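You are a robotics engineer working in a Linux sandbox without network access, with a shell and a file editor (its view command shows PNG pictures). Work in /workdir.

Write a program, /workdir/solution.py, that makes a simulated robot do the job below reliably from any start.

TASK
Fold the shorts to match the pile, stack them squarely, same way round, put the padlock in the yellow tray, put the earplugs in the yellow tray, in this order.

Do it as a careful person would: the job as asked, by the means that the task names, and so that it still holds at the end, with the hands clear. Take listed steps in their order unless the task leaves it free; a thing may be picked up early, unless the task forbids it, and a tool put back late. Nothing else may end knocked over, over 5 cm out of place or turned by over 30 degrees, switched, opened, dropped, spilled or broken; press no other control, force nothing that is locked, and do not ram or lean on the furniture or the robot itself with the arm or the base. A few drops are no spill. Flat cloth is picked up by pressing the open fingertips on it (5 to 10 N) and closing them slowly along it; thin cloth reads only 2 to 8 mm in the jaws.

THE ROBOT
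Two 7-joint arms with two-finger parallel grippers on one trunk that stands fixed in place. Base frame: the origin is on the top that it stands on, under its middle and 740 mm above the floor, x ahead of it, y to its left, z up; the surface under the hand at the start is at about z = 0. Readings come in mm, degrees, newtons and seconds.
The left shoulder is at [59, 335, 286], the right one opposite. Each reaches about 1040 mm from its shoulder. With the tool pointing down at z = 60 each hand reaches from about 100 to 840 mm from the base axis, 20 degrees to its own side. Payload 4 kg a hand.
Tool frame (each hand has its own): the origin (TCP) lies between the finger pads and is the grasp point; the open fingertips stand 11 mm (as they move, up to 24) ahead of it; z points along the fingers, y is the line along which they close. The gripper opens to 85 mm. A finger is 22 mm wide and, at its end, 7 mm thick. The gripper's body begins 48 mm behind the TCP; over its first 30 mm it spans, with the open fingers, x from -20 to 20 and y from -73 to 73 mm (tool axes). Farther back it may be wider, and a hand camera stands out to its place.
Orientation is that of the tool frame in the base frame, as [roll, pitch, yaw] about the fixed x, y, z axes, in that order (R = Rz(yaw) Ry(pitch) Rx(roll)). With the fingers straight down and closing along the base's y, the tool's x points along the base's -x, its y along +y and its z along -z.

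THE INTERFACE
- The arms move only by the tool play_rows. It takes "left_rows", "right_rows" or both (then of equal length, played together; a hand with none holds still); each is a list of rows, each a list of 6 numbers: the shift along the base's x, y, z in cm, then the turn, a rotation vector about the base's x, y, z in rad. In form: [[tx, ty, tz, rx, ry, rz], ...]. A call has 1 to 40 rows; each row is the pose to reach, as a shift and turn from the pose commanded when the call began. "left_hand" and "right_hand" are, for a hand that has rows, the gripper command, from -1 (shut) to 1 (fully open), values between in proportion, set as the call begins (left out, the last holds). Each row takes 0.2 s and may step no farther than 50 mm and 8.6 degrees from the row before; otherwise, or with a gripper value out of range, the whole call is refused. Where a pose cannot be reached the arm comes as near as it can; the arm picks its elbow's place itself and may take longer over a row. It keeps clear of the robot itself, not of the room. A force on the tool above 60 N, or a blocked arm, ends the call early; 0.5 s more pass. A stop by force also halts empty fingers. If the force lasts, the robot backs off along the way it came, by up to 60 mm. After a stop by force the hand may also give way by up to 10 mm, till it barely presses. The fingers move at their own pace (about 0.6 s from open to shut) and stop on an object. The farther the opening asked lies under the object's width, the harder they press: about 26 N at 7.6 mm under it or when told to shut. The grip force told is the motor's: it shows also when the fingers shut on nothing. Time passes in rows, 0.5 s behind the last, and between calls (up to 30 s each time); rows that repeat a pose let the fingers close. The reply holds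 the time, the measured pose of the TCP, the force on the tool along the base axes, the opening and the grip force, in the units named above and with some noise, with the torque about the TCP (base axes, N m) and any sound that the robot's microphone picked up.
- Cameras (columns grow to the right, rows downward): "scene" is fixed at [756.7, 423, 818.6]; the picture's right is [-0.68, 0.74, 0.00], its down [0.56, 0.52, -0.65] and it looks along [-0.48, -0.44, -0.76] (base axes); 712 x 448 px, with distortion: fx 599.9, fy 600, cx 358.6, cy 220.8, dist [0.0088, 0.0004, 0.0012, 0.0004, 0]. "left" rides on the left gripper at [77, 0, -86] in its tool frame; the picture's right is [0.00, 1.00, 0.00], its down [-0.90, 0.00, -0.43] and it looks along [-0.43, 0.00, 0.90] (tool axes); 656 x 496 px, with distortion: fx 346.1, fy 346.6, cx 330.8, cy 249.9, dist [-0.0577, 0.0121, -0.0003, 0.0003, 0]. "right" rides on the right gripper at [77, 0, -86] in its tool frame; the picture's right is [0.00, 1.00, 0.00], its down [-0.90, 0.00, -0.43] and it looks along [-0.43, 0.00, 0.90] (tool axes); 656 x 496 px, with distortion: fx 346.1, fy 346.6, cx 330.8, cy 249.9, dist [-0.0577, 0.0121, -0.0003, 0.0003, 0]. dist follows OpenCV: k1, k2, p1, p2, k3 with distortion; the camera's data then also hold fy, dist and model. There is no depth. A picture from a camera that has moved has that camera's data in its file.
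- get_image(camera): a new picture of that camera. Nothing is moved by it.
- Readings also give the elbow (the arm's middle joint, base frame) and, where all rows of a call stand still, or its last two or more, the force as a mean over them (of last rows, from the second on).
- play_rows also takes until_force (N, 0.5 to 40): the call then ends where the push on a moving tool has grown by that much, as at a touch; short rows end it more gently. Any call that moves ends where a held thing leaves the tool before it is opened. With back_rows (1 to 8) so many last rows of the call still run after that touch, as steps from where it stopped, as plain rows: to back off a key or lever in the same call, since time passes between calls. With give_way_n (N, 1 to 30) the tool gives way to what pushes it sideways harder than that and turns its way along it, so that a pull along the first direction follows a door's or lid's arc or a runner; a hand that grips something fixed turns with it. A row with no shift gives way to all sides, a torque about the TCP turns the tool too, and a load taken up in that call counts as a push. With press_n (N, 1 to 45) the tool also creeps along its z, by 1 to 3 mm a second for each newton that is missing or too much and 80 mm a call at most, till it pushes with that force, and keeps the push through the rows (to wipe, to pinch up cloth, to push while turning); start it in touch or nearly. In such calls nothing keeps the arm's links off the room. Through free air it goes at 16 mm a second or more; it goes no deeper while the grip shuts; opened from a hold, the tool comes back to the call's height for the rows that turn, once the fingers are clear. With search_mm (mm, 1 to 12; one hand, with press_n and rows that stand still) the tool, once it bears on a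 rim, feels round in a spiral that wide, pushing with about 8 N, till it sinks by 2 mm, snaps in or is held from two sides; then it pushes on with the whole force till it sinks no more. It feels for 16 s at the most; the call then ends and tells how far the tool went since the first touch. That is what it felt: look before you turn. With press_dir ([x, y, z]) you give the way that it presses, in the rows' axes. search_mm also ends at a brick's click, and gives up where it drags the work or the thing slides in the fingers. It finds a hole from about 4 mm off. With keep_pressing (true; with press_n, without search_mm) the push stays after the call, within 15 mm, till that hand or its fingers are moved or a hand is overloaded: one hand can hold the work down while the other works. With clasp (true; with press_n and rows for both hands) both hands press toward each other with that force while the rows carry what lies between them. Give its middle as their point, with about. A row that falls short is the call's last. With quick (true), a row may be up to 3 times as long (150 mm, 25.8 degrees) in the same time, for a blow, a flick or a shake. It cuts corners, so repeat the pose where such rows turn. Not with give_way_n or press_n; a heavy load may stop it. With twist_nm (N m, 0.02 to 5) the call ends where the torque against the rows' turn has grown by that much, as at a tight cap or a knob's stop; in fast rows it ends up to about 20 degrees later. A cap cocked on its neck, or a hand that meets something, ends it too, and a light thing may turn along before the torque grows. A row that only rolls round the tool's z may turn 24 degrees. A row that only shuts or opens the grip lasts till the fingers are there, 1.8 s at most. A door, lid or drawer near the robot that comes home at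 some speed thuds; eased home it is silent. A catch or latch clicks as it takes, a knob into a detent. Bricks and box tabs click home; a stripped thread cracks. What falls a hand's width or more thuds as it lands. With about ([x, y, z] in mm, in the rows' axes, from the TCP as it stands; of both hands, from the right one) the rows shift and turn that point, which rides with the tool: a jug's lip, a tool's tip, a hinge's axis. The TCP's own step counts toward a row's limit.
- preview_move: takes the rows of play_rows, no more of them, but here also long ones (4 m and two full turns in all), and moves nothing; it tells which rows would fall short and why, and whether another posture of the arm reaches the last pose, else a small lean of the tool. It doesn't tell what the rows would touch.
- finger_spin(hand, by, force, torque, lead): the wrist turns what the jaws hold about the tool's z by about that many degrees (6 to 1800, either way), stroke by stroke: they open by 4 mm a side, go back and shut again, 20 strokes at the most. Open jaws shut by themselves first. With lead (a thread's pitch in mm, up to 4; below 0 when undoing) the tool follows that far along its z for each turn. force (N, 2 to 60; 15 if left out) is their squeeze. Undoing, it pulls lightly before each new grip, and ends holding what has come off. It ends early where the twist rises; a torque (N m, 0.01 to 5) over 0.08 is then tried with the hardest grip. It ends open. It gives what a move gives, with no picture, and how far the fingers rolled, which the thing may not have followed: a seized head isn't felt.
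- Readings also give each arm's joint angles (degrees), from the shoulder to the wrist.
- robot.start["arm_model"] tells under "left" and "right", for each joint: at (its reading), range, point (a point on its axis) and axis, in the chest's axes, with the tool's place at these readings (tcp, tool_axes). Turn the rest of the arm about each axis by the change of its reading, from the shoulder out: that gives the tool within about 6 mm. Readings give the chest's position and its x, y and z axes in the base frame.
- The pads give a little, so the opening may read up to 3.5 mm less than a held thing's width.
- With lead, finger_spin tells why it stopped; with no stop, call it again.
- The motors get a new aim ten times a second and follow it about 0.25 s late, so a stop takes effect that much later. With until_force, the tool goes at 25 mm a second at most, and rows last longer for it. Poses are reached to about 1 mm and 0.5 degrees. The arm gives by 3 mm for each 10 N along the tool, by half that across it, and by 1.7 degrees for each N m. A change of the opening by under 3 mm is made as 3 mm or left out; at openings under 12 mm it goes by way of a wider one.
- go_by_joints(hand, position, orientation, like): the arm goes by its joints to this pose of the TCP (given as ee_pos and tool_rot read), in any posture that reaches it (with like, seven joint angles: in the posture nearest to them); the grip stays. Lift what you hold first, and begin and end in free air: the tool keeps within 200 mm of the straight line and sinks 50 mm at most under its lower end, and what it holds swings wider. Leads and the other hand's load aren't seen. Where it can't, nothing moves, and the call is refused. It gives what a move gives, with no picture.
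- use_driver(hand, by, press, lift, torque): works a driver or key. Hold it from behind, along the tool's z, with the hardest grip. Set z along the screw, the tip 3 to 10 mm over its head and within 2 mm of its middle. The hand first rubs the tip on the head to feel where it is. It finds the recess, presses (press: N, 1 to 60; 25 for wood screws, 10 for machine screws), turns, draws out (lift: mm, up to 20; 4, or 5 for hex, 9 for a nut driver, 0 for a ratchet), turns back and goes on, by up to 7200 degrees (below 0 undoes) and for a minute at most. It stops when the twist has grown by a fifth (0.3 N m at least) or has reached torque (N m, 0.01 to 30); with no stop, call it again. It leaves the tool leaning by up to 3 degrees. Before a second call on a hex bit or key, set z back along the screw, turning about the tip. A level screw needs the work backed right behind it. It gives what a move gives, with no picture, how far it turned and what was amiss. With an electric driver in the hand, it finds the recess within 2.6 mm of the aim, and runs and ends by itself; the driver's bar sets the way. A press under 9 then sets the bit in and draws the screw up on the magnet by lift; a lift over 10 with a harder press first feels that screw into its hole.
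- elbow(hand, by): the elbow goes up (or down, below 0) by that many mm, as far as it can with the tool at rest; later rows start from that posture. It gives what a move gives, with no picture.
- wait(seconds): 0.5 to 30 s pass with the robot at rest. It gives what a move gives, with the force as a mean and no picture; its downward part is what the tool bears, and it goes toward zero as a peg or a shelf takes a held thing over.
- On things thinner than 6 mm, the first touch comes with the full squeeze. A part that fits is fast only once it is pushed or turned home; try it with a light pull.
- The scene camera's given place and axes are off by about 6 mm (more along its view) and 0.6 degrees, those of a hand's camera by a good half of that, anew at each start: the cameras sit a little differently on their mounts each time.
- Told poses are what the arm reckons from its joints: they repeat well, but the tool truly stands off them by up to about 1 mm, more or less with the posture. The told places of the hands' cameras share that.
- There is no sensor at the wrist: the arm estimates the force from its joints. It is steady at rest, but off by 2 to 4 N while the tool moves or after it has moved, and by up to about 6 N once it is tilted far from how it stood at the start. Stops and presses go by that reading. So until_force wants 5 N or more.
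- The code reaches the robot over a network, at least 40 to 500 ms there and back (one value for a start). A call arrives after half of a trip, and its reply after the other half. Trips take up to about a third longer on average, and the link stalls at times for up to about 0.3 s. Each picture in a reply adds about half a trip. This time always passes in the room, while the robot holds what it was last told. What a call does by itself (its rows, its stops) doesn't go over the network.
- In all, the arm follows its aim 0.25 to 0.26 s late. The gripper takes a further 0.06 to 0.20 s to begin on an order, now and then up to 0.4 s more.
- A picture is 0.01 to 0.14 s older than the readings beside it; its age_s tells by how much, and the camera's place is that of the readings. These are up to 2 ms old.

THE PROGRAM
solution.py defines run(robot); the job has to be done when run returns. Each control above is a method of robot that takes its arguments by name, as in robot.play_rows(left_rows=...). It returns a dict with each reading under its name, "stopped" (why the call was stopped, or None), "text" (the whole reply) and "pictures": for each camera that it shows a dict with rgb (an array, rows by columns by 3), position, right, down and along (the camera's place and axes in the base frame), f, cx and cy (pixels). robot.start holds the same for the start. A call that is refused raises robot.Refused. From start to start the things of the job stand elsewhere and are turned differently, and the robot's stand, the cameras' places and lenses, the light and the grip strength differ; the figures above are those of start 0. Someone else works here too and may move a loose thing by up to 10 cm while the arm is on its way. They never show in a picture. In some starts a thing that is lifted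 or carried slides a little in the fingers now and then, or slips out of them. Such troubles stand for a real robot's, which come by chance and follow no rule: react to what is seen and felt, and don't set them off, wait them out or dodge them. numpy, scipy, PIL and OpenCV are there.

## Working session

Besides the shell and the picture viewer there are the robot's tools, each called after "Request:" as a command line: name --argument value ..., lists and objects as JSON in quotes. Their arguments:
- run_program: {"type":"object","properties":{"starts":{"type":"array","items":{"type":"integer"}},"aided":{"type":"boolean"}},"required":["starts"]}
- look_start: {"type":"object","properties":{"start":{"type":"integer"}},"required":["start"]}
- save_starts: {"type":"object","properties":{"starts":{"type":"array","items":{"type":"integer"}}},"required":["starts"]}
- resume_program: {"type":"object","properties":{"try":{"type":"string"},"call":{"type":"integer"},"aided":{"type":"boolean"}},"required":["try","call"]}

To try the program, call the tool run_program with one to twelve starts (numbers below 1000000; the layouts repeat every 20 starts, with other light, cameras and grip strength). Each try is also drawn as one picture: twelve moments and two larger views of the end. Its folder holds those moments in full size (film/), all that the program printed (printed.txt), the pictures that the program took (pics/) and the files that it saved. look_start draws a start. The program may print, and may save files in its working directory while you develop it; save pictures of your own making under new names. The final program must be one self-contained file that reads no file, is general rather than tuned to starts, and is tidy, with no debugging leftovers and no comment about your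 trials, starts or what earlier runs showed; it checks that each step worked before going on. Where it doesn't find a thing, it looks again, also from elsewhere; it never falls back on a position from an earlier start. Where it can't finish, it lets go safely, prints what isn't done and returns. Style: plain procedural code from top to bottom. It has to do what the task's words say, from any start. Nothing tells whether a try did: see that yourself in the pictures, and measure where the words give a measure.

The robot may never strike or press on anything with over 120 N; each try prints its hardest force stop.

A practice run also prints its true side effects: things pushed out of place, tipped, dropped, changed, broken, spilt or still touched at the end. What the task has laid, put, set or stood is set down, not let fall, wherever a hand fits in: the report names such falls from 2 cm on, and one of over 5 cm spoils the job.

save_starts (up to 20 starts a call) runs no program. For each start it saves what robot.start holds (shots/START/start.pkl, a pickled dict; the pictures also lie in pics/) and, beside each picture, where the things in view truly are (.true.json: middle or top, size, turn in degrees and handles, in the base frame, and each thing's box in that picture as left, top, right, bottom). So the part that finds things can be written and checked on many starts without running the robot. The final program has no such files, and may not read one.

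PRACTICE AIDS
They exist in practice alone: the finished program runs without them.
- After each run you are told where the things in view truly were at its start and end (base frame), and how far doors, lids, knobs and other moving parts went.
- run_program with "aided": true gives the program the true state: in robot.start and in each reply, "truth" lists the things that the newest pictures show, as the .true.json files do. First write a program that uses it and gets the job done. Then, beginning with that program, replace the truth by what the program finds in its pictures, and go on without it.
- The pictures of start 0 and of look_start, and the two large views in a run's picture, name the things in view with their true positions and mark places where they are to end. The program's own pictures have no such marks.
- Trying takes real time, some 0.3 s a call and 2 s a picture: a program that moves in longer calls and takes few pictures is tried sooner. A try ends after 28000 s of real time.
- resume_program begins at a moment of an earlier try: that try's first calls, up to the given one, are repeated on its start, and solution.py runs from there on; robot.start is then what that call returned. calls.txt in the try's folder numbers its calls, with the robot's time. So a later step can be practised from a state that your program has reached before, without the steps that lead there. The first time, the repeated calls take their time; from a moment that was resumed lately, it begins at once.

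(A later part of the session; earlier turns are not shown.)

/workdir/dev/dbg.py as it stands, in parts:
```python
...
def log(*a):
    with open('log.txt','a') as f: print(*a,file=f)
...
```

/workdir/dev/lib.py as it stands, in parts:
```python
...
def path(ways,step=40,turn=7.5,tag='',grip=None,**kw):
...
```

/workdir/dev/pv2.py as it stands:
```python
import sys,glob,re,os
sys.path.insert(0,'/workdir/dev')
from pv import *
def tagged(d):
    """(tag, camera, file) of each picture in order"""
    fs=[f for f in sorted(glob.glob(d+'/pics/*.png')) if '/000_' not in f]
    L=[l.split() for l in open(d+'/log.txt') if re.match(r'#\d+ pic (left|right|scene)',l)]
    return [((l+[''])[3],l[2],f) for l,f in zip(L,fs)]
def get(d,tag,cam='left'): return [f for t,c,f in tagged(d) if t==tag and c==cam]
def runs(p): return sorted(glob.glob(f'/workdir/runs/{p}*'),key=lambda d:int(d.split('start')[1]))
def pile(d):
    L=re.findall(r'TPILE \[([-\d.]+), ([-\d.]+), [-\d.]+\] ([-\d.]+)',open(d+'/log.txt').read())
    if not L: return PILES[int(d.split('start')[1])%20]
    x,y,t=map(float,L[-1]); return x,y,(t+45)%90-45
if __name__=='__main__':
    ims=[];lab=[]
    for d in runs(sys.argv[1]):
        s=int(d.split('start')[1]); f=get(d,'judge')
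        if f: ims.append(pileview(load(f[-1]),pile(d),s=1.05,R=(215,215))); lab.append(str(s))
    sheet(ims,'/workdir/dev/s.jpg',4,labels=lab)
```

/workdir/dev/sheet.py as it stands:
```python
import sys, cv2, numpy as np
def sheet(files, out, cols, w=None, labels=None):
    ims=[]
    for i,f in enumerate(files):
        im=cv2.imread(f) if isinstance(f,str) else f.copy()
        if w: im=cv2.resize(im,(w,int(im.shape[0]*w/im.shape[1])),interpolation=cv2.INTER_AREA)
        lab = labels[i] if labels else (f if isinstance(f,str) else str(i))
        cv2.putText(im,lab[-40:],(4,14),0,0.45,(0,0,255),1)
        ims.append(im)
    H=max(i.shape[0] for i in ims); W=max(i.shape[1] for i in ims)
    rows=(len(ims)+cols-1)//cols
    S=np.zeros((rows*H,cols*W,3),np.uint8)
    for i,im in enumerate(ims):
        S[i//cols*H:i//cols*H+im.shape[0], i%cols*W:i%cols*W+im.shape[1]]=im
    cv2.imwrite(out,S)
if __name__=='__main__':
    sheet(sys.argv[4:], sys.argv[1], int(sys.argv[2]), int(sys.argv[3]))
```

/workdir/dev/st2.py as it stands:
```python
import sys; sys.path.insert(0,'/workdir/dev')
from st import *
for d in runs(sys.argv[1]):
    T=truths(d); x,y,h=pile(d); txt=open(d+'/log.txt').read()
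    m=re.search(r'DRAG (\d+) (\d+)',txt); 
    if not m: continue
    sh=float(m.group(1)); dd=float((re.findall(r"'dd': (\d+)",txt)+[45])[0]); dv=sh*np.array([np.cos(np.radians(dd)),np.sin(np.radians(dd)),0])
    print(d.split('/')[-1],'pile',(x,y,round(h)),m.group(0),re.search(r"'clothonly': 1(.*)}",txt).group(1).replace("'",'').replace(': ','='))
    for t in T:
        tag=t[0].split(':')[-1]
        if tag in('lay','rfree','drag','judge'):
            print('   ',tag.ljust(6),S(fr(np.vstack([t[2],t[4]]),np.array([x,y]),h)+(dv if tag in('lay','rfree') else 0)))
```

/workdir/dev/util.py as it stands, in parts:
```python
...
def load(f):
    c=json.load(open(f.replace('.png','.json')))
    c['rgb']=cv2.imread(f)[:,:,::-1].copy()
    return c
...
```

View /workdir/dev/s.jpg

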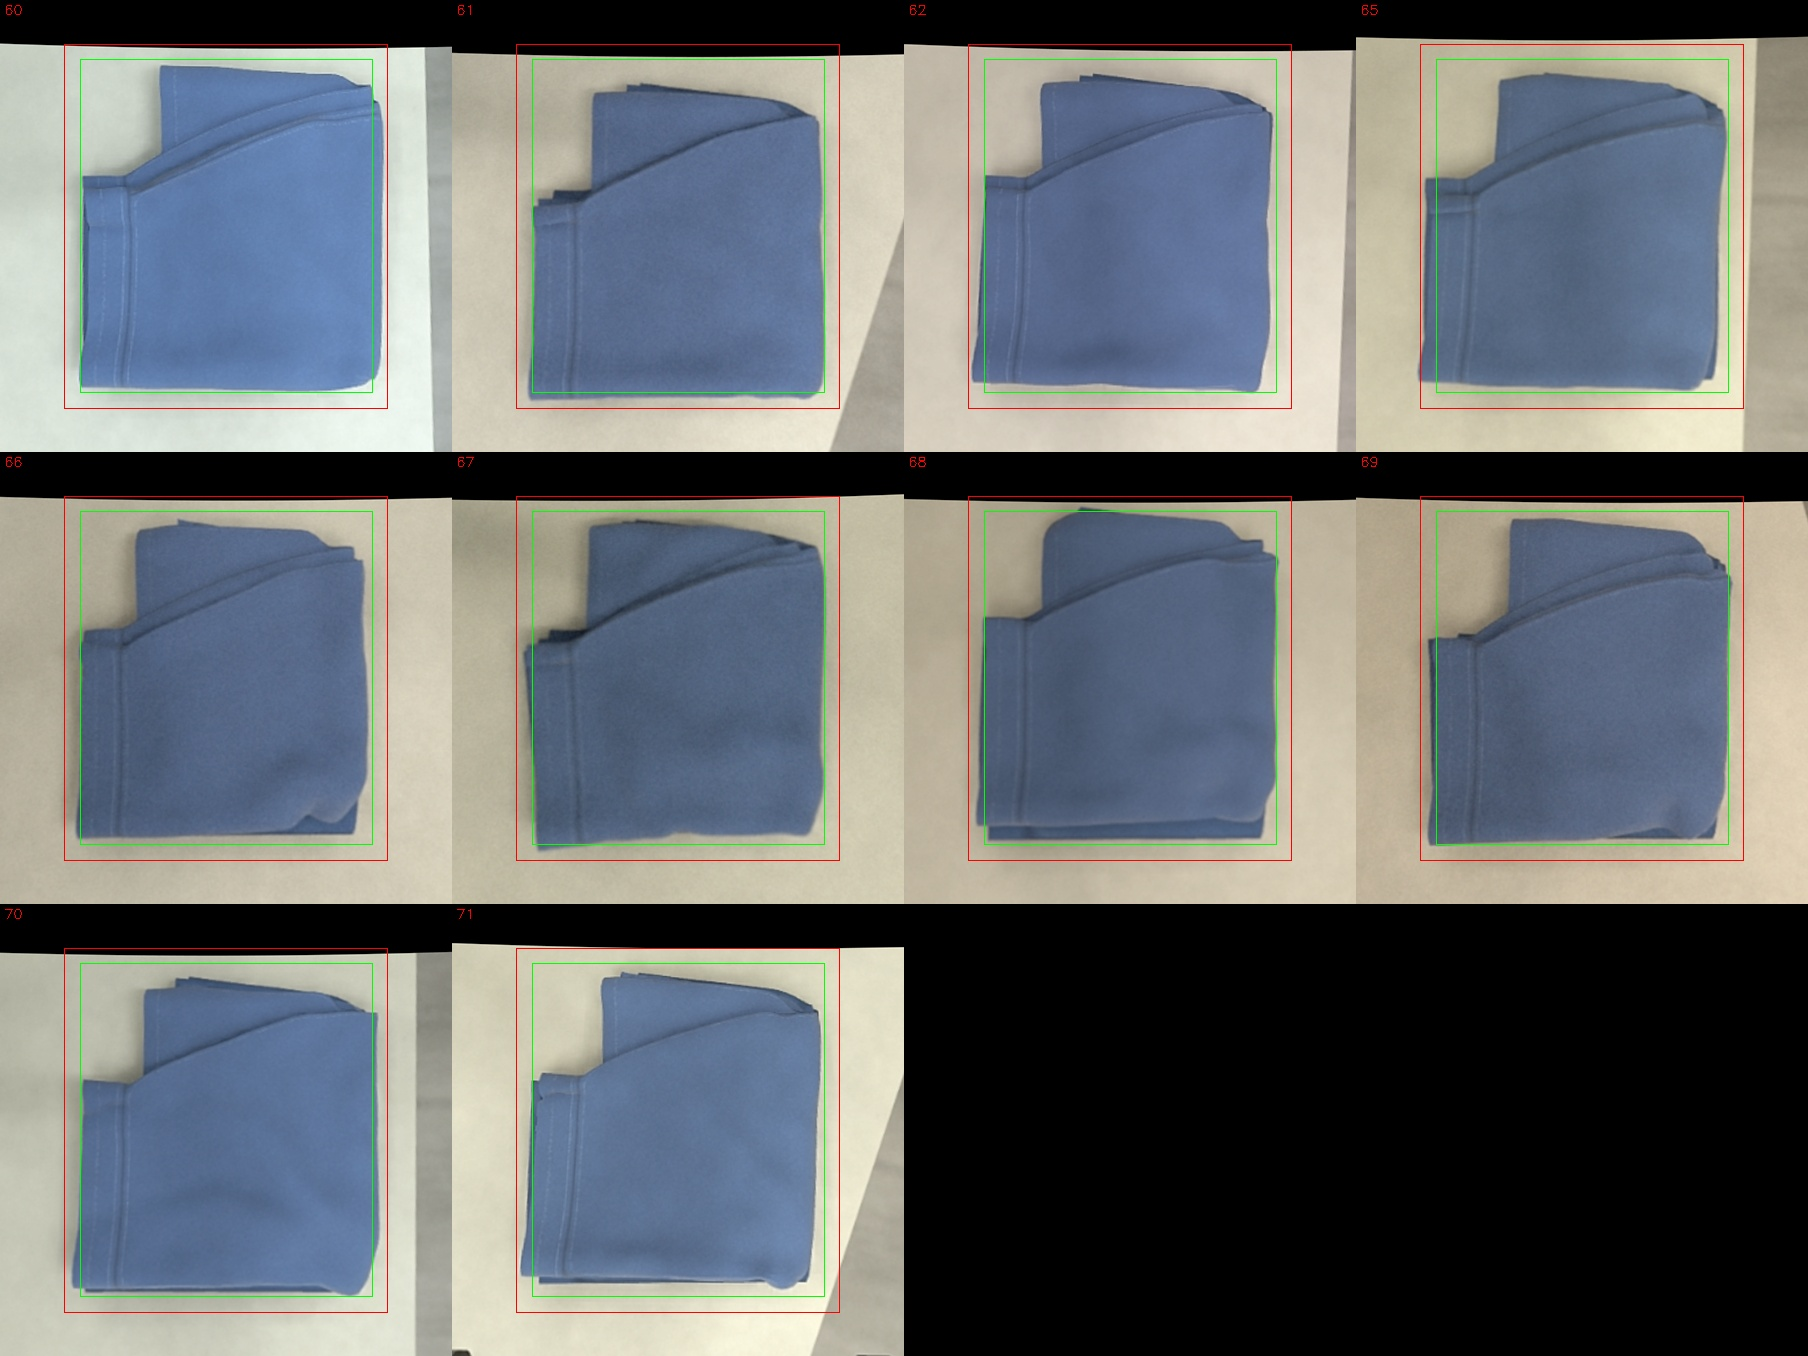

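```bash
cd /workdir; python3 - <<'EOF'
import re,glob,json,numpy as np
for d in sorted(glob.glob('runs/01[3489]*')+glob.glob('runs/020*')):
    out=[];first=None
    for l in open(d+'/log.txt'):
        for m in re.finditer(r'([lr]) (\[[^]]*\]) (\[[^]]*\]) F\S+ o\S+ g\S+ j(\[[^]]*\]) e(\[[^]]*\])',l):
            j=json.loads(m.group(4)); p=np.round(json.loads(m.group(2))).astype(int).tolist()
            if first is None and m.group(1)=='r': first=(p[1],j[0],j[2])
            if (abs(j[2])>75 or j[3]<12) and len(out)<2: out.append(f"{l.split()[0]} {l.split()[2]} {m.group(1)}{p}{j}".replace(', ',','))
    if out or first[0]<-380: print(d[5:],first,*out)
EOF
echo; python3 dev/st.py 020 | cut -c1-150; grep -h "JUDGE" runs/020_*/log.txt | sed 's/.*top/top/'; grep -B2 -A1 -h "stopped\|stops so" runs/020_start69/log.txt | head -5 | cut -c1-420
```

```text
013_start24 (-380, 11, 22) #22 pinch_right_edge r[183,-68,130][175,-32,93,133,43,48,-64] #25 pinch r[184,-66,130][176,-33,92,133,44,48,-65]
013_start27 (-236, -5, -23) #16 fold_lengthwise r[326,-130,261][-15,59,-118,105,52,103,147] #17 fold_lengthwise r[347,-160,271][-12,68,-129,104,56,117,175]
013_start28 (-439, 109, 120) #1 fold_lengthwise r[403,-439,291][109,-12,120,98,10,76,9]
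013_start31 (-335, -42, -47) #19 swing_over r[157,395,68][72,83,-44,3,23,96,-77]
013_start34 (-234, 1, -16) #19 swing_over r[157,496,66][71,82,-33,8,6,74,-72]
013_start37 (-342, -41, -45) #19 swing_over r[158,402,73][73,83,-44,1,23,96,-76]
014_start44 (-420, 111, 120) #1 fold_lengthwise r[403,-420,291][111,-10,120,99,9,76,7] #6 pinch_right_edge r[151,-17,99][128,38,84,131,-54,54,-11]
014_start47 (-394, -10, 0)
014_start48 (-447, -6, 14)
014_start49 (-496, -38, -15)
014_start52 (-391, -12, -2)
014_start54 (-383, -17, -8)
014_start58 (-384, -18, -10)
018_start40 (-264, 3, -8) #16 swing_over r[162,476,72][71,80,-28,11,3,76,-73]
018_start41 (-235, 6, -11) #16 swing_over r[166,480,69][72,82,-28,6,2,79,-73]
018_start43 (-351, -44, -46) #16 swing_over r[161,383,77][73,82,-43,1,23,99,-76] #33 carry r[193,689,306][76,78,-61,11,49,27,-11]
018_start44 (-420, 112, 121) #1 fold_lengthwise r[403,-420,291][112,-10,121,99,9,76,7] #6 pinch_right_edge r[152,-17,100][128,38,84,131,-55,54,-10]
018_start47 (-394, -10, 0)
018_start48 (-447, -6, 14)
018_start49 (-496, -38, -15) #20 swing_over r[160,386,74][70,79,-33,10,12,93,-77]
018_start51 (-333, -19, -21) #16 swing_over r[156,374,75][72,81,-35,4,15,99,-78]
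018_start52 (-391, -12, -2) #19 swing_over r[166,479,70][72,83,-32,3,7,81,-73]
018_start54 (-384, -17, -8) #20 swing_over r[161,474,68][72,83,-35,5,10,80,-73]
018_start58 (-384, -18, -9) #19 swing_over r[168,471,68][72,84,-35,3,10,82,-73]
019_start43 (-351, -45, -48) #15 swing_over r[150,381,74][72,81,-42,6,21,97,-79] #30 carry r[205,690,284][76,80,-62,9,48,27,-8]
019_start45 (-443, -45, -32) #19 swing_over r[141,434,69][74,83,-39,2,16,90,-76]
019_start46 (-330, -30, -34) #16 swing_over r[155,368,74][73,82,-40,3,20,101,-78]
019_start47 (-394, -10, 0) #19 swing_over r[156,473,72][71,80,-30,10,5,78,-74]
019_start49 (-496, -38, -15) #19 swing_over r[147,380,70][73,81,-32,5,12,97,-78]
019_start50 (-355, -18, -16) #15 swing_over r[143,375,72][72,80,-34,8,13,96,-79]
019_start53 (-492, -37, -14) #19 swing_over r[148,374,74][72,80,-32,8,12,97,-78]
019_start55 (-70, 27, -13) #19 swing_over r[149,476,68][72,81,-23,9,-2,78,-74]
019_start56 (-229, 10, -7) #15 swing_over r[148,474,72][72,80,-25,10,0,78,-74]
019_start57 (-493, -58, -40) #19 swing_over r[148,378,74][71,80,-43,9,22,96,-79]
019_start58 (-384, -18, -9) #19 swing_over r[157,468,68][71,81,-34,11,10,78,-74]
020_start61 (-252, 7, -6) #15 swing_over r[144,471,70][72,80,-27,10,2,78,-75]
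020_start62 (-399, -16, -4) #18 swing_over r[159,474,68][71,82,-33,8,9,78,-74]
020_start63 (-377, -20, -14) #15 swing_over r[162,368,73][73,82,-32,1,12,102,-76] #30 carry r[207,691,253][76,81,-50,9,32,26,-4]
020_start64 (-561, 104, 126) #1 fold_lengthwise r[403,-561,291][104,-21,126,89,16,79,20] #10 pinch_right_edge r[171,-78,119][128,44,103,137,-54,66,5]
020_start65 (-437, -27, -11) #19 swing_over r[159,417,73][72,82,-36,4,14,92,-76]
020_start66 (-489, -50, -31) #18 swing_over r[156,373,72][73,82,-39,1,19,101,-77]
020_start67 (-241, 12, -2) #15 swing_over r[156,474,69][72,82,-22,5,-3,81,-73]
020_start68 (-599, 104, 127) #1 fold_lengthwise r[403,-599,291][104,-24,127,85,19,81,22] #10 pinch_right_edge r[146,-70,100][120,37,89,137,-55,62,5]
020_start69 (-329, -32, -35) #16 swing_over r[149,370,74][73,82,-39,2,19,101,-78]
020_start70 (-326, -23, -27) #15 swing_over r[149,376,72][74,82,-37,1,17,100,-78]
020_start71 (-372, -25, -20) #15 swing_over r[161,372,72][72,82,-35,2,15,100,-77]

020_start60 [[465,294,15],[477,318,2],[-2,195,6],[-3,160,28]] neck [0,-2,2] top 30.0 fold [1,-13] 1.3 w 323.0
020_start61 [[459,295,16],[475,318,3],[-2,193,6],[-8,170,26]] neck [0,1,6] top 35.0 fold [-5,-10] 2.5 w 298.0
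020_start62 [[469,302,22],[474,322,3],[-2,191,6],[3,174,18]] neck [2,-3,6] top 25.0 fold [1,-5] 1.3 w 314.0
020_start63 [[475,282,11],[474,319,2],[-3,193,6],[10,166,25]] neck [0,-2,5] top 28.0 fold [5,-1] -0.9 w 328.0
top 63.0 corners [-140,-153] [135,-148] [131,127] [-66,154]
top 69.0 corners [-79,140] [-139,-159] [135,-147] [132,111]
top 62.0 corners [-81,140] [-146,-149] [121,-158] [134,109]
top 66.0 corners [-79,142] [-154,-149] [109,-158] [132,106]
top 67.0 corners [-138,-154] [117,-134] [126,125] [-82,149]
top 65.0 corners [-79,140] [-127,-164] [118,-153] [133,116]
top 64.0 corners [-138,-137] [121,-133] [139,114] [-69,156]
top 68.0 corners [-141,-157] [116,-141] [106,137] [-66,157]
top 63.0 corners [-140,-148] [123,-154] [143,111] [-74,137]
top 63.0 corners [-68,142] [-145,-144] [113,-153] [135,108]
#9 t18.0 pinch l [587.7,-92.6,5.7] [-180,0,6] F[0.8,-1.9,-1.0] o66.4 g0.0 j[37,72,-15,35,19,79,-47] e[382,95,420] | r [144.5,26.2,6.0] [-180,0,6] F[0.7,0.3,-1.1] o65.9 g0.0 j[58,36,-23,127,44,17,-118] e[195,-121,625]
#10 t20.1 pinch l [587.8,-96.8,-4.1] [180,0,5] F[0.0,-2.2,5.5] o67.6 g3.0 j[37,72,-15,36,18,77,-47] e[383,94,416] | r [144.5,24.8,-3.2] [-180,0,5] F[0.5,-1.2,7.8] o67.2 g3.6 j[60,38,-21,127,44,16,-118] e[193,-112,619]
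#11 t21.6 pinch l [588.4,-103.1,2.6] [-180,0,4] F[1.7,-1.1,0.0] o22.8 g0.1 j[37,72,-15,36,18,77,-47] e[382,94,419] | r [144.2,20.8,3.7] [-179,0,5] F[0.4,1.3,4.3] o7.1 g3.8 j[59,37,-22,127,43,18,-117] e[193,-119,625] stops so far: 1, the hardest at 60 N stopped in row 1 (right hand): the force on the tool passed its limit at 60 N (the readings are from after the stop); the commanded pose is now the measured one
#12 t22.7 pinch l [589.1,-103.8,5.0] [-180,1,5] F[0.5,0.7,4.0] o6.4 g6.1 j[38,72,-15,35,18,77,-47] e[380,91,420] | r [144.3,20.0,4.0] [-180,0,5] F[0.6,-0.3,5.0] o5.6 g8.5 j[59,36,-22,127,43,18,-118] e[192,-119,624] stops so far: 1, the hardest at 60 N
#13 t31.6 swing_over l [579.2,448.8,82.1] [180,0,-24] F[-0.1,-0.2,-0.4] o2.4 g39.0 j[-39,52,-27,74,-1,66,22] e[311,544,546] | r [139.9,349.1,12.4] [-180,-20,0] F[1.2,-0.1,2.5] o2.8 g38.8 j[66,77,-40,31,20,81,-82] e[234,40,382] stops so far: 1, the hardest at 60 NTraceback (most recent call last):
  File "/workdir/dev/st.py", line 20, in <module>
    th=[t for t in T if t[0]=='HALF'][0]
       ~~~~~~~~~~~~~~~~~~~~~~~~~~~~~~^^^
IndexError: list index out of range
```

```bash
cd /workdir; for s in 65 69 70; do echo == $s; sed -n '/JUDGE/,$p' runs/020_start$s/log.txt | grep -vE " pic |TRUTH|TPILE" | sed -E 's/ F\[[^]]*\]//; s/ e\[[^]]*\]//g; s/ j\[[^]]*\]//g; s/stops so far.*//' | grep -E "THING|ROOM|AGAIN|TRAYAT|TOBJ|stopped|let_go|reach|leant" | cut -c1-140; done; grep -hE "ROOM" runs/020*/log.txt | tr '\n' ' '
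```

```text
== 65
THING padlock [ 612.1 -200.7] 185 [68. 38.] 3 TRAY [ 380.5 -141.5] 180 [150. 116.]
ROOM [143.  88.] False
AGAIN [7.4 0.2] [73. 27.]
   TOBJ padlock [408.0, -143.0, 47.0] 180.0 0
TRAYAT 1.04 0.0
#77 t152.8 let_go r [408.6,-123.6,7.3] [-90,0,0] o49.9 g0.2
#78 t154.6 let_go r [408.8,-123.4,110.1] [-90,0,0] o49.9 g0.2
   TOBJ padlock [409.0, -143.0, 13.0] -180.0 0
THING padlock [ 409.2 -124.1] 270 [66. 35.] 3 TRAY [ 380.5 -141.5] 180 [150. 116.]
THING earplugs [ 501.2 -168.6] 108 [55. 36.] 0 TRAY [ 380.5 -141.5] 180 [150. 116.]
ROOM [10. 21.] False
AGAIN [  4.9 -16.2] [41. 36.]
   TOBJ earplugs [352.0, -139.0, 40.0] 180.0 6
TRAYAT 0.7 0.0
#98 t188.4 take_to_tray r [351.6,-141.7,19.1] [-90,0,0] o35.9 g26.9 stopped in row 5 (right hand): the force on the tool changed by as much 
#99 t189.7 let_go r [351.8,-141.6,19.1] [-90,0,0] o48.9 g0.0
#100 t191.2 let_go r [352.4,-141.5,109.6] [-90,0,0] o48.9 g0.1
   TOBJ earplugs [352.0, -137.0, 14.0] -180.0 0
THING earplugs [ 352.1 -134.2] 90 [57. 37.] 2 TRAY [ 380.5 -141.5] 180 [150. 116.]
== 69
THING padlock [ 585.6 -282.9] 444 [68. 38.] 3 TRAY [ 375.5 -193. ] 180 [150. 115.]
ROOM [ 99. 121.] False
AGAIN [2.7 6.7] [61. 37.]
   TOBJ padlock [403.0, -195.0, 47.0] 0.0 0
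TRAYAT 0.85 0.0
#74 t155.3 let_go r [404.3,-210.3,7.2] [-90,0,0] o50.0 g0.0 
#75 t157.2 let_go r [403.7,-211.4,110.7] [-90,0,0] o50.0 g0.1 
   TOBJ padlock [405.0, -196.0, 13.0] 0.0 0
THING padlock [ 400.3 -209.8] 450 [66. 35.] 3 TRAY [ 376. -193.] 180 [149. 116.]
THING earplugs [ 509.6 -185.8] 141 [55. 37.] 1 TRAY [ 376.  -192.5] 180 [150. 115.]
ROOM [29. 18.] False
AGAIN [12.  -7.9] [39. 36.]
   TOBJ earplugs [349.0, -189.0, 49.0] 0.0 0
TRAYAT 0.83 0.0
#96 t192.1 let_go r [347.7,-192.0,7.3] [-90,0,0] o48.9 g0.0 
#97 t194.0 let_go r [347.7,-192.3,110.1] [-90,0,0] o48.9 g0.1 
   TOBJ earplugs [348.0, -189.0, 14.0] 0.0 0
THING earplugs [ 342.6 -186.9] 90 [56. 38.] 2 TRAY [ 376. -193.] 0 [150. 115.]
== 70
THING padlock [ 586.7 -235.6] 108 [67. 38.] 2 TRAY [ 382. -191.] 180 [148. 113.]
ROOM [93. 98.] False
   TOBJ padlock [539.0, -274.0, 9.0] 24.0 0
AGAIN [-32.4 -54.7] [68. 39.]
THING padlock [ 548.2 -284.8] 114 [67. 38.] 2 TRAY [ 381.5 -191. ] 180 [147. 114.]
ROOM [55. 54.] False
AGAIN [ 5.1 -9.9] [72. 33.]
   TOBJ padlock [410.0, -188.0, 48.0] 180.0 0
TRAYAT 0.93 0.0
#81 t163.8 let_go r [409.6,-173.5,7.5] [-90,0,0] o49.9 g0.1
#82 t165.8 let_go r [408.8,-173.4,110.2] [-90,0,0] o49.9 g0.0
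   TOBJ padlock [409.0, -188.0, 13.0] 180.0 0
THING padlock [ 411.3 -168.1] 270 [66. 35.] 3 TRAY [ 381.5 -191. ] 180 [148. 114.]
THING earplugs [ 497.8 -197.1] 102 [54. 36.] 1 TRAY [ 381.5 -191. ] 180 [148. 114.]
ROOM [ 6. 21.] False
AGAIN [  4.8 -17.6] [42. 35.]
   TOBJ earplugs [353.0, -188.0, 48.0] 0.0 0
TRAYAT 0.66 0.0
#102 t200.3 take_to_tray r [353.3,-190.1,8.0] [-90,0,0] o36.1 g36.8 stopped in row 5 (right hand): the force on the tool changed by as much 
#103 t201.6 let_go r [353.3,-190.1,7.9] [-90,0,0] o48.8 g0.0
#104 t203.6 let_go r [352.9,-190.7,110.5] [-90,0,0] o48.8 g0.0
   TOBJ padlock [410.0, -188.0, 13.0] -179.0 0
   TOBJ earplugs [353.0, -187.0, 14.0] 0.0 0
THING earplugs [ 355.3 -183.6] 90 [55. 36.] 0 TRAY [ 381.5 -191. ] 180 [148. 114.]
ROOM [24. 19.] False ROOM [44. 38.] False ROOM [21. 10.] False ROOM [54. 87.] False ROOM [42. 72.] False ROOM [80. 96.] False ROOM [143.  88.] False ROOM [10. 21.] False ROOM [62. 30.] False ROOM [124. 146.] False ROOM [ 87. 112.] False ROOM [112.  84.] False ROOM [113. 116.] False ROOM [40. 12.] False ROOM [ 99. 121.] False ROOM [29. 18.] False ROOM [93. 98.] False ROOM [55. 54.] False ROOM [ 6. 21.] False ROOM [70. 51.] False ROOM [73. 76.] False 
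```

```bash
cd /workdir; sed -i "s/re.search(r\"'clothonly': 1(.\*)}\",txt).group(1)/re.search(r\"'peek': '[^']*'(.*)}\",txt).group(1)/; s/if tag in('lay','rfree','drag','judge'):/if tag in('lay','rfree','drag','judge') or t is T[-1]:/" dev/st2.py; sed -i "s/    th=\[t for t in T if t\[0\]=='HALF'\]\[0\]/    th=[t for t in T if t[0]=='HALF']\n    if not th: continue\n    th=th[0]/" dev/st.py; python3 dev/st.py 020 | cut -c5-150;  python3 dev/st2.py 020 | cut -c1-120
```

```text
start60 [[465,294,15],[477,318,2],[-2,195,6],[-3,160,28]] neck [0,-2,2] top 30.0 fold [1,-13] 1.3 w 323.0
start61 [[459,295,16],[475,318,3],[-2,193,6],[-8,170,26]] neck [0,1,6] top 35.0 fold [-5,-10] 2.5 w 298.0
start62 [[469,302,22],[474,322,3],[-2,191,6],[3,174,18]] neck [2,-3,6] top 25.0 fold [1,-5] 1.3 w 314.0
start63 [[475,282,11],[474,319,2],[-3,193,6],[10,166,25]] neck [0,-2,5] top 28.0 fold [5,-1] -0.9 w 328.0
start65 [[472,287,14],[476,319,2],[-2,195,6],[3,163,26]] neck [-1,1,4] top 28.0 fold [5,-3] 0.2 w 318.0
start66 [[462,296,23],[476,322,3],[-2,195,6],[-1,166,16]] neck [2,-3,5] top 25.0 fold [-1,-8] 1.4 w 316.0
start67 [[471,298,11],[475,319,3],[0,197,6],[1,173,27]] neck [-1,3,6] top 28.0 fold [-6,2] 0.2 w 318.0
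start68 [[469,300,15],[474,319,4],[-2,191,6],[-3,172,19]] neck [0,0,4] top 27.0 fold [-7,-9] 1.3 w 310.0
start69 [[471,291,15],[473,319,3],[-3,189,6],[0,164,22]] neck [0,-3,2] top 25.0 fold [-2,-11] 0.2 w 322.0
start70 [[471,296,14],[476,319,3],[-2,194,6],[-5,182,25]] neck [0,2,8] top 38.0 fold [-9,1] 1.3 w 303.0
start71 [[472,297,23],[474,319,2],[-2,190,6],[12,176,27]] neck [2,2,15] top 27.0 fold [3,8] 1.3 w 302.0
1,-315,7],[479,319,7],[-1,198,7],[2,-195,11]]
020_start60 pile (445.0, 778.0, -1) DRAG 125 260 
    lay    [[-15,149,33],[-52,164,14],[-128,53,5],[-131,26,25],[-127,-139,2]]
    drag   [[-33,130,33],[-66,153,34],[-141,47,38],[-133,21,59],[-141,-151,37]]
           [[-33,131,33],[-66,154,32],[-141,47,38],[-133,22,59],[-140,-150,37]]
020_start61 pile (429.0, 824.0, 18) DRAG 190 260 
    lay    [[-32,143,8],[-69,159,10],[-129,53,8],[-133,28,26],[-129,-142,8]]
    drag   [[-58,112,33],[-80,139,28],[-135,34,37],[-134,16,58],[-141,-159,42]]
           [[-57,112,33],[-79,140,27],[-135,35,37],[-135,16,58],[-139,-159,42]]
020_start62 pile (422.0, 807.0, 2) DRAG 140 236 
    lay    [[-37,152,15],[-60,157,5],[-127,63,6],[-130,37,18],[-132,-130,2]]
    drag   [[-60,124,33],[-82,139,35],[-138,49,36],[-136,29,47],[-148,-149,38]]
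           [[-59,124,33],[-81,140,34],[-138,49,36],[-136,29,47],[-146,-149,39]]
020_start63 pile (393.0, 731.0, -21) DRAG 0 260 
    HALF   [[290,-162,11],[276,-128,2],[-124,-415,6],[-103,-436,25],[-53,-597,5]]
020_start65 pile (472.0, 753.0, 2) DRAG 110 260 
    lay    [[-17,128,33],[-52,140,4],[-136,42,6],[-135,6,23],[-124,-153,3]]
    drag   [[-24,119,33],[-72,141,23],[-152,46,32],[-141,18,56],[-154,-150,42]]
           [[-24,119,34],[-73,142,22],[-153,46,32],[-142,20,56],[-154,-149,43]]
020_start66 pile (351.0, 728.0, -12) DRAG 0 240 
    lay    [[-44,147,34],[-84,147,28],[-135,46,33],[-137,23,50],[-139,-151,38]]
    drag   [[-41,148,34],[-82,149,28],[-134,48,34],[-135,25,50],[-138,-149,35]]
           [[-42,149,34],[-82,149,28],[-134,48,33],[-135,25,50],[-138,-149,36]]
020_start67 pile (339.0, 824.0, 17) DRAG 165 210 
    lay    [[-6,145,33],[-33,162,2],[-115,26,4],[-122,17,24],[-47,-147,12]]
    drag   [[-45,124,33],[-75,140,24],[-145,22,36],[-136,17,57],[-128,-165,50]]
           [[-44,125,33],[-75,141,23],[-145,22,36],[-135,17,57],[-127,-164,49]]
020_start68 pile (387.0, 636.0, -2) DRAG 0 260 
    lay    [[-50,152,33],[-71,155,20],[-136,57,39],[-134,43,51],[-138,-136,44]]
    drag   [[-49,153,33],[-69,155,20],[-135,58,39],[-133,43,51],[-138,-137,39]]
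           [[-49,153,33],[-69,156,19],[-136,58,39],[-133,43,51],[-138,-137,40]]
020_start69 pile (377.0, 732.0, -16) DRAG 10 256 
    lay    [[-34,143,33],[-66,159,27],[-147,38,36],[-136,27,55],[-136,-157,39]]
    drag   [[-37,138,33],[-67,155,28],[-147,38,37],[-137,27,55],[-141,-156,40]]
           [[-37,138,33],[-66,157,28],[-147,39,37],[-138,28,52],[-141,-157,39]]
020_start70 pile (453.0, 696.0, 0) DRAG 50 260 
    lay    [[-32,146,36],[-69,145,28],[-129,49,21],[-133,43,41],[-127,-144,30]]
    drag   [[-47,127,34],[-74,136,30],[-133,43,37],[-131,36,55],[-141,-148,45]]
           [[-47,128,34],[-74,137,30],[-133,44,37],[-131,37,55],[-140,-148,45]]
020_start71 pile (440.0, 718.0, 18) DRAG 110 260 
    lay    [[-45,152,30],[-61,153,33],[-124,41,4],[-122,39,17],[-119,-143,7]]
    drag   [[-54,137,34],[-69,140,39],[-140,42,36],[-128,40,50],[-145,-143,50]]
           [[-54,137,34],[-68,142,38],[-139,42,36],[-128,40,50],[-144,-143,50]]
```

```bash
cd /workdir; cat > dev/ta.py <<'EOF'
import sys,glob,re,json,numpy as np,cv2
sys.path.insert(0,'/workdir/dev')
from util import load
from pv2 import runs
from sheet import sheet
ims=[];lab=[]
for d in runs(sys.argv[1])[4:10]:
    L=open(d+'/log.txt').read().split('\n'); fs=[f for f in sorted(glob.glob(d+'/pics/*.png')) if '/000_' not in f]
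    k=0
    for l in L:
        if re.match(r'#\d+ pic (left|right|scene)',l): k+=1
        if l.startswith('AGAIN') and len(ims)<6 or l.startswith('TRAYAT') and 6<=len(ims)<8:
            c=load(fs[k-1]); im=c['rgb'][:,:,::-1].copy(); P=lambda x,y:(int(c['cx']+x*c['f']),int(c['cy']+y*c['f']))
            cv2.polylines(im,[np.array([P(-1,.09),P(-.2,.09),P(-.2,.35),P(.2,.35),P(.2,.09),P(1,.09)])],False,(0,255,0),1)
            ims.append(im); lab.append(d[-2:]+' '+l)
sheet(ims,'/workdir/dev/s.jpg',4,w=400,labels=lab)
EOF
python3 dev/ta.py 020
```

```text
(no output)
```

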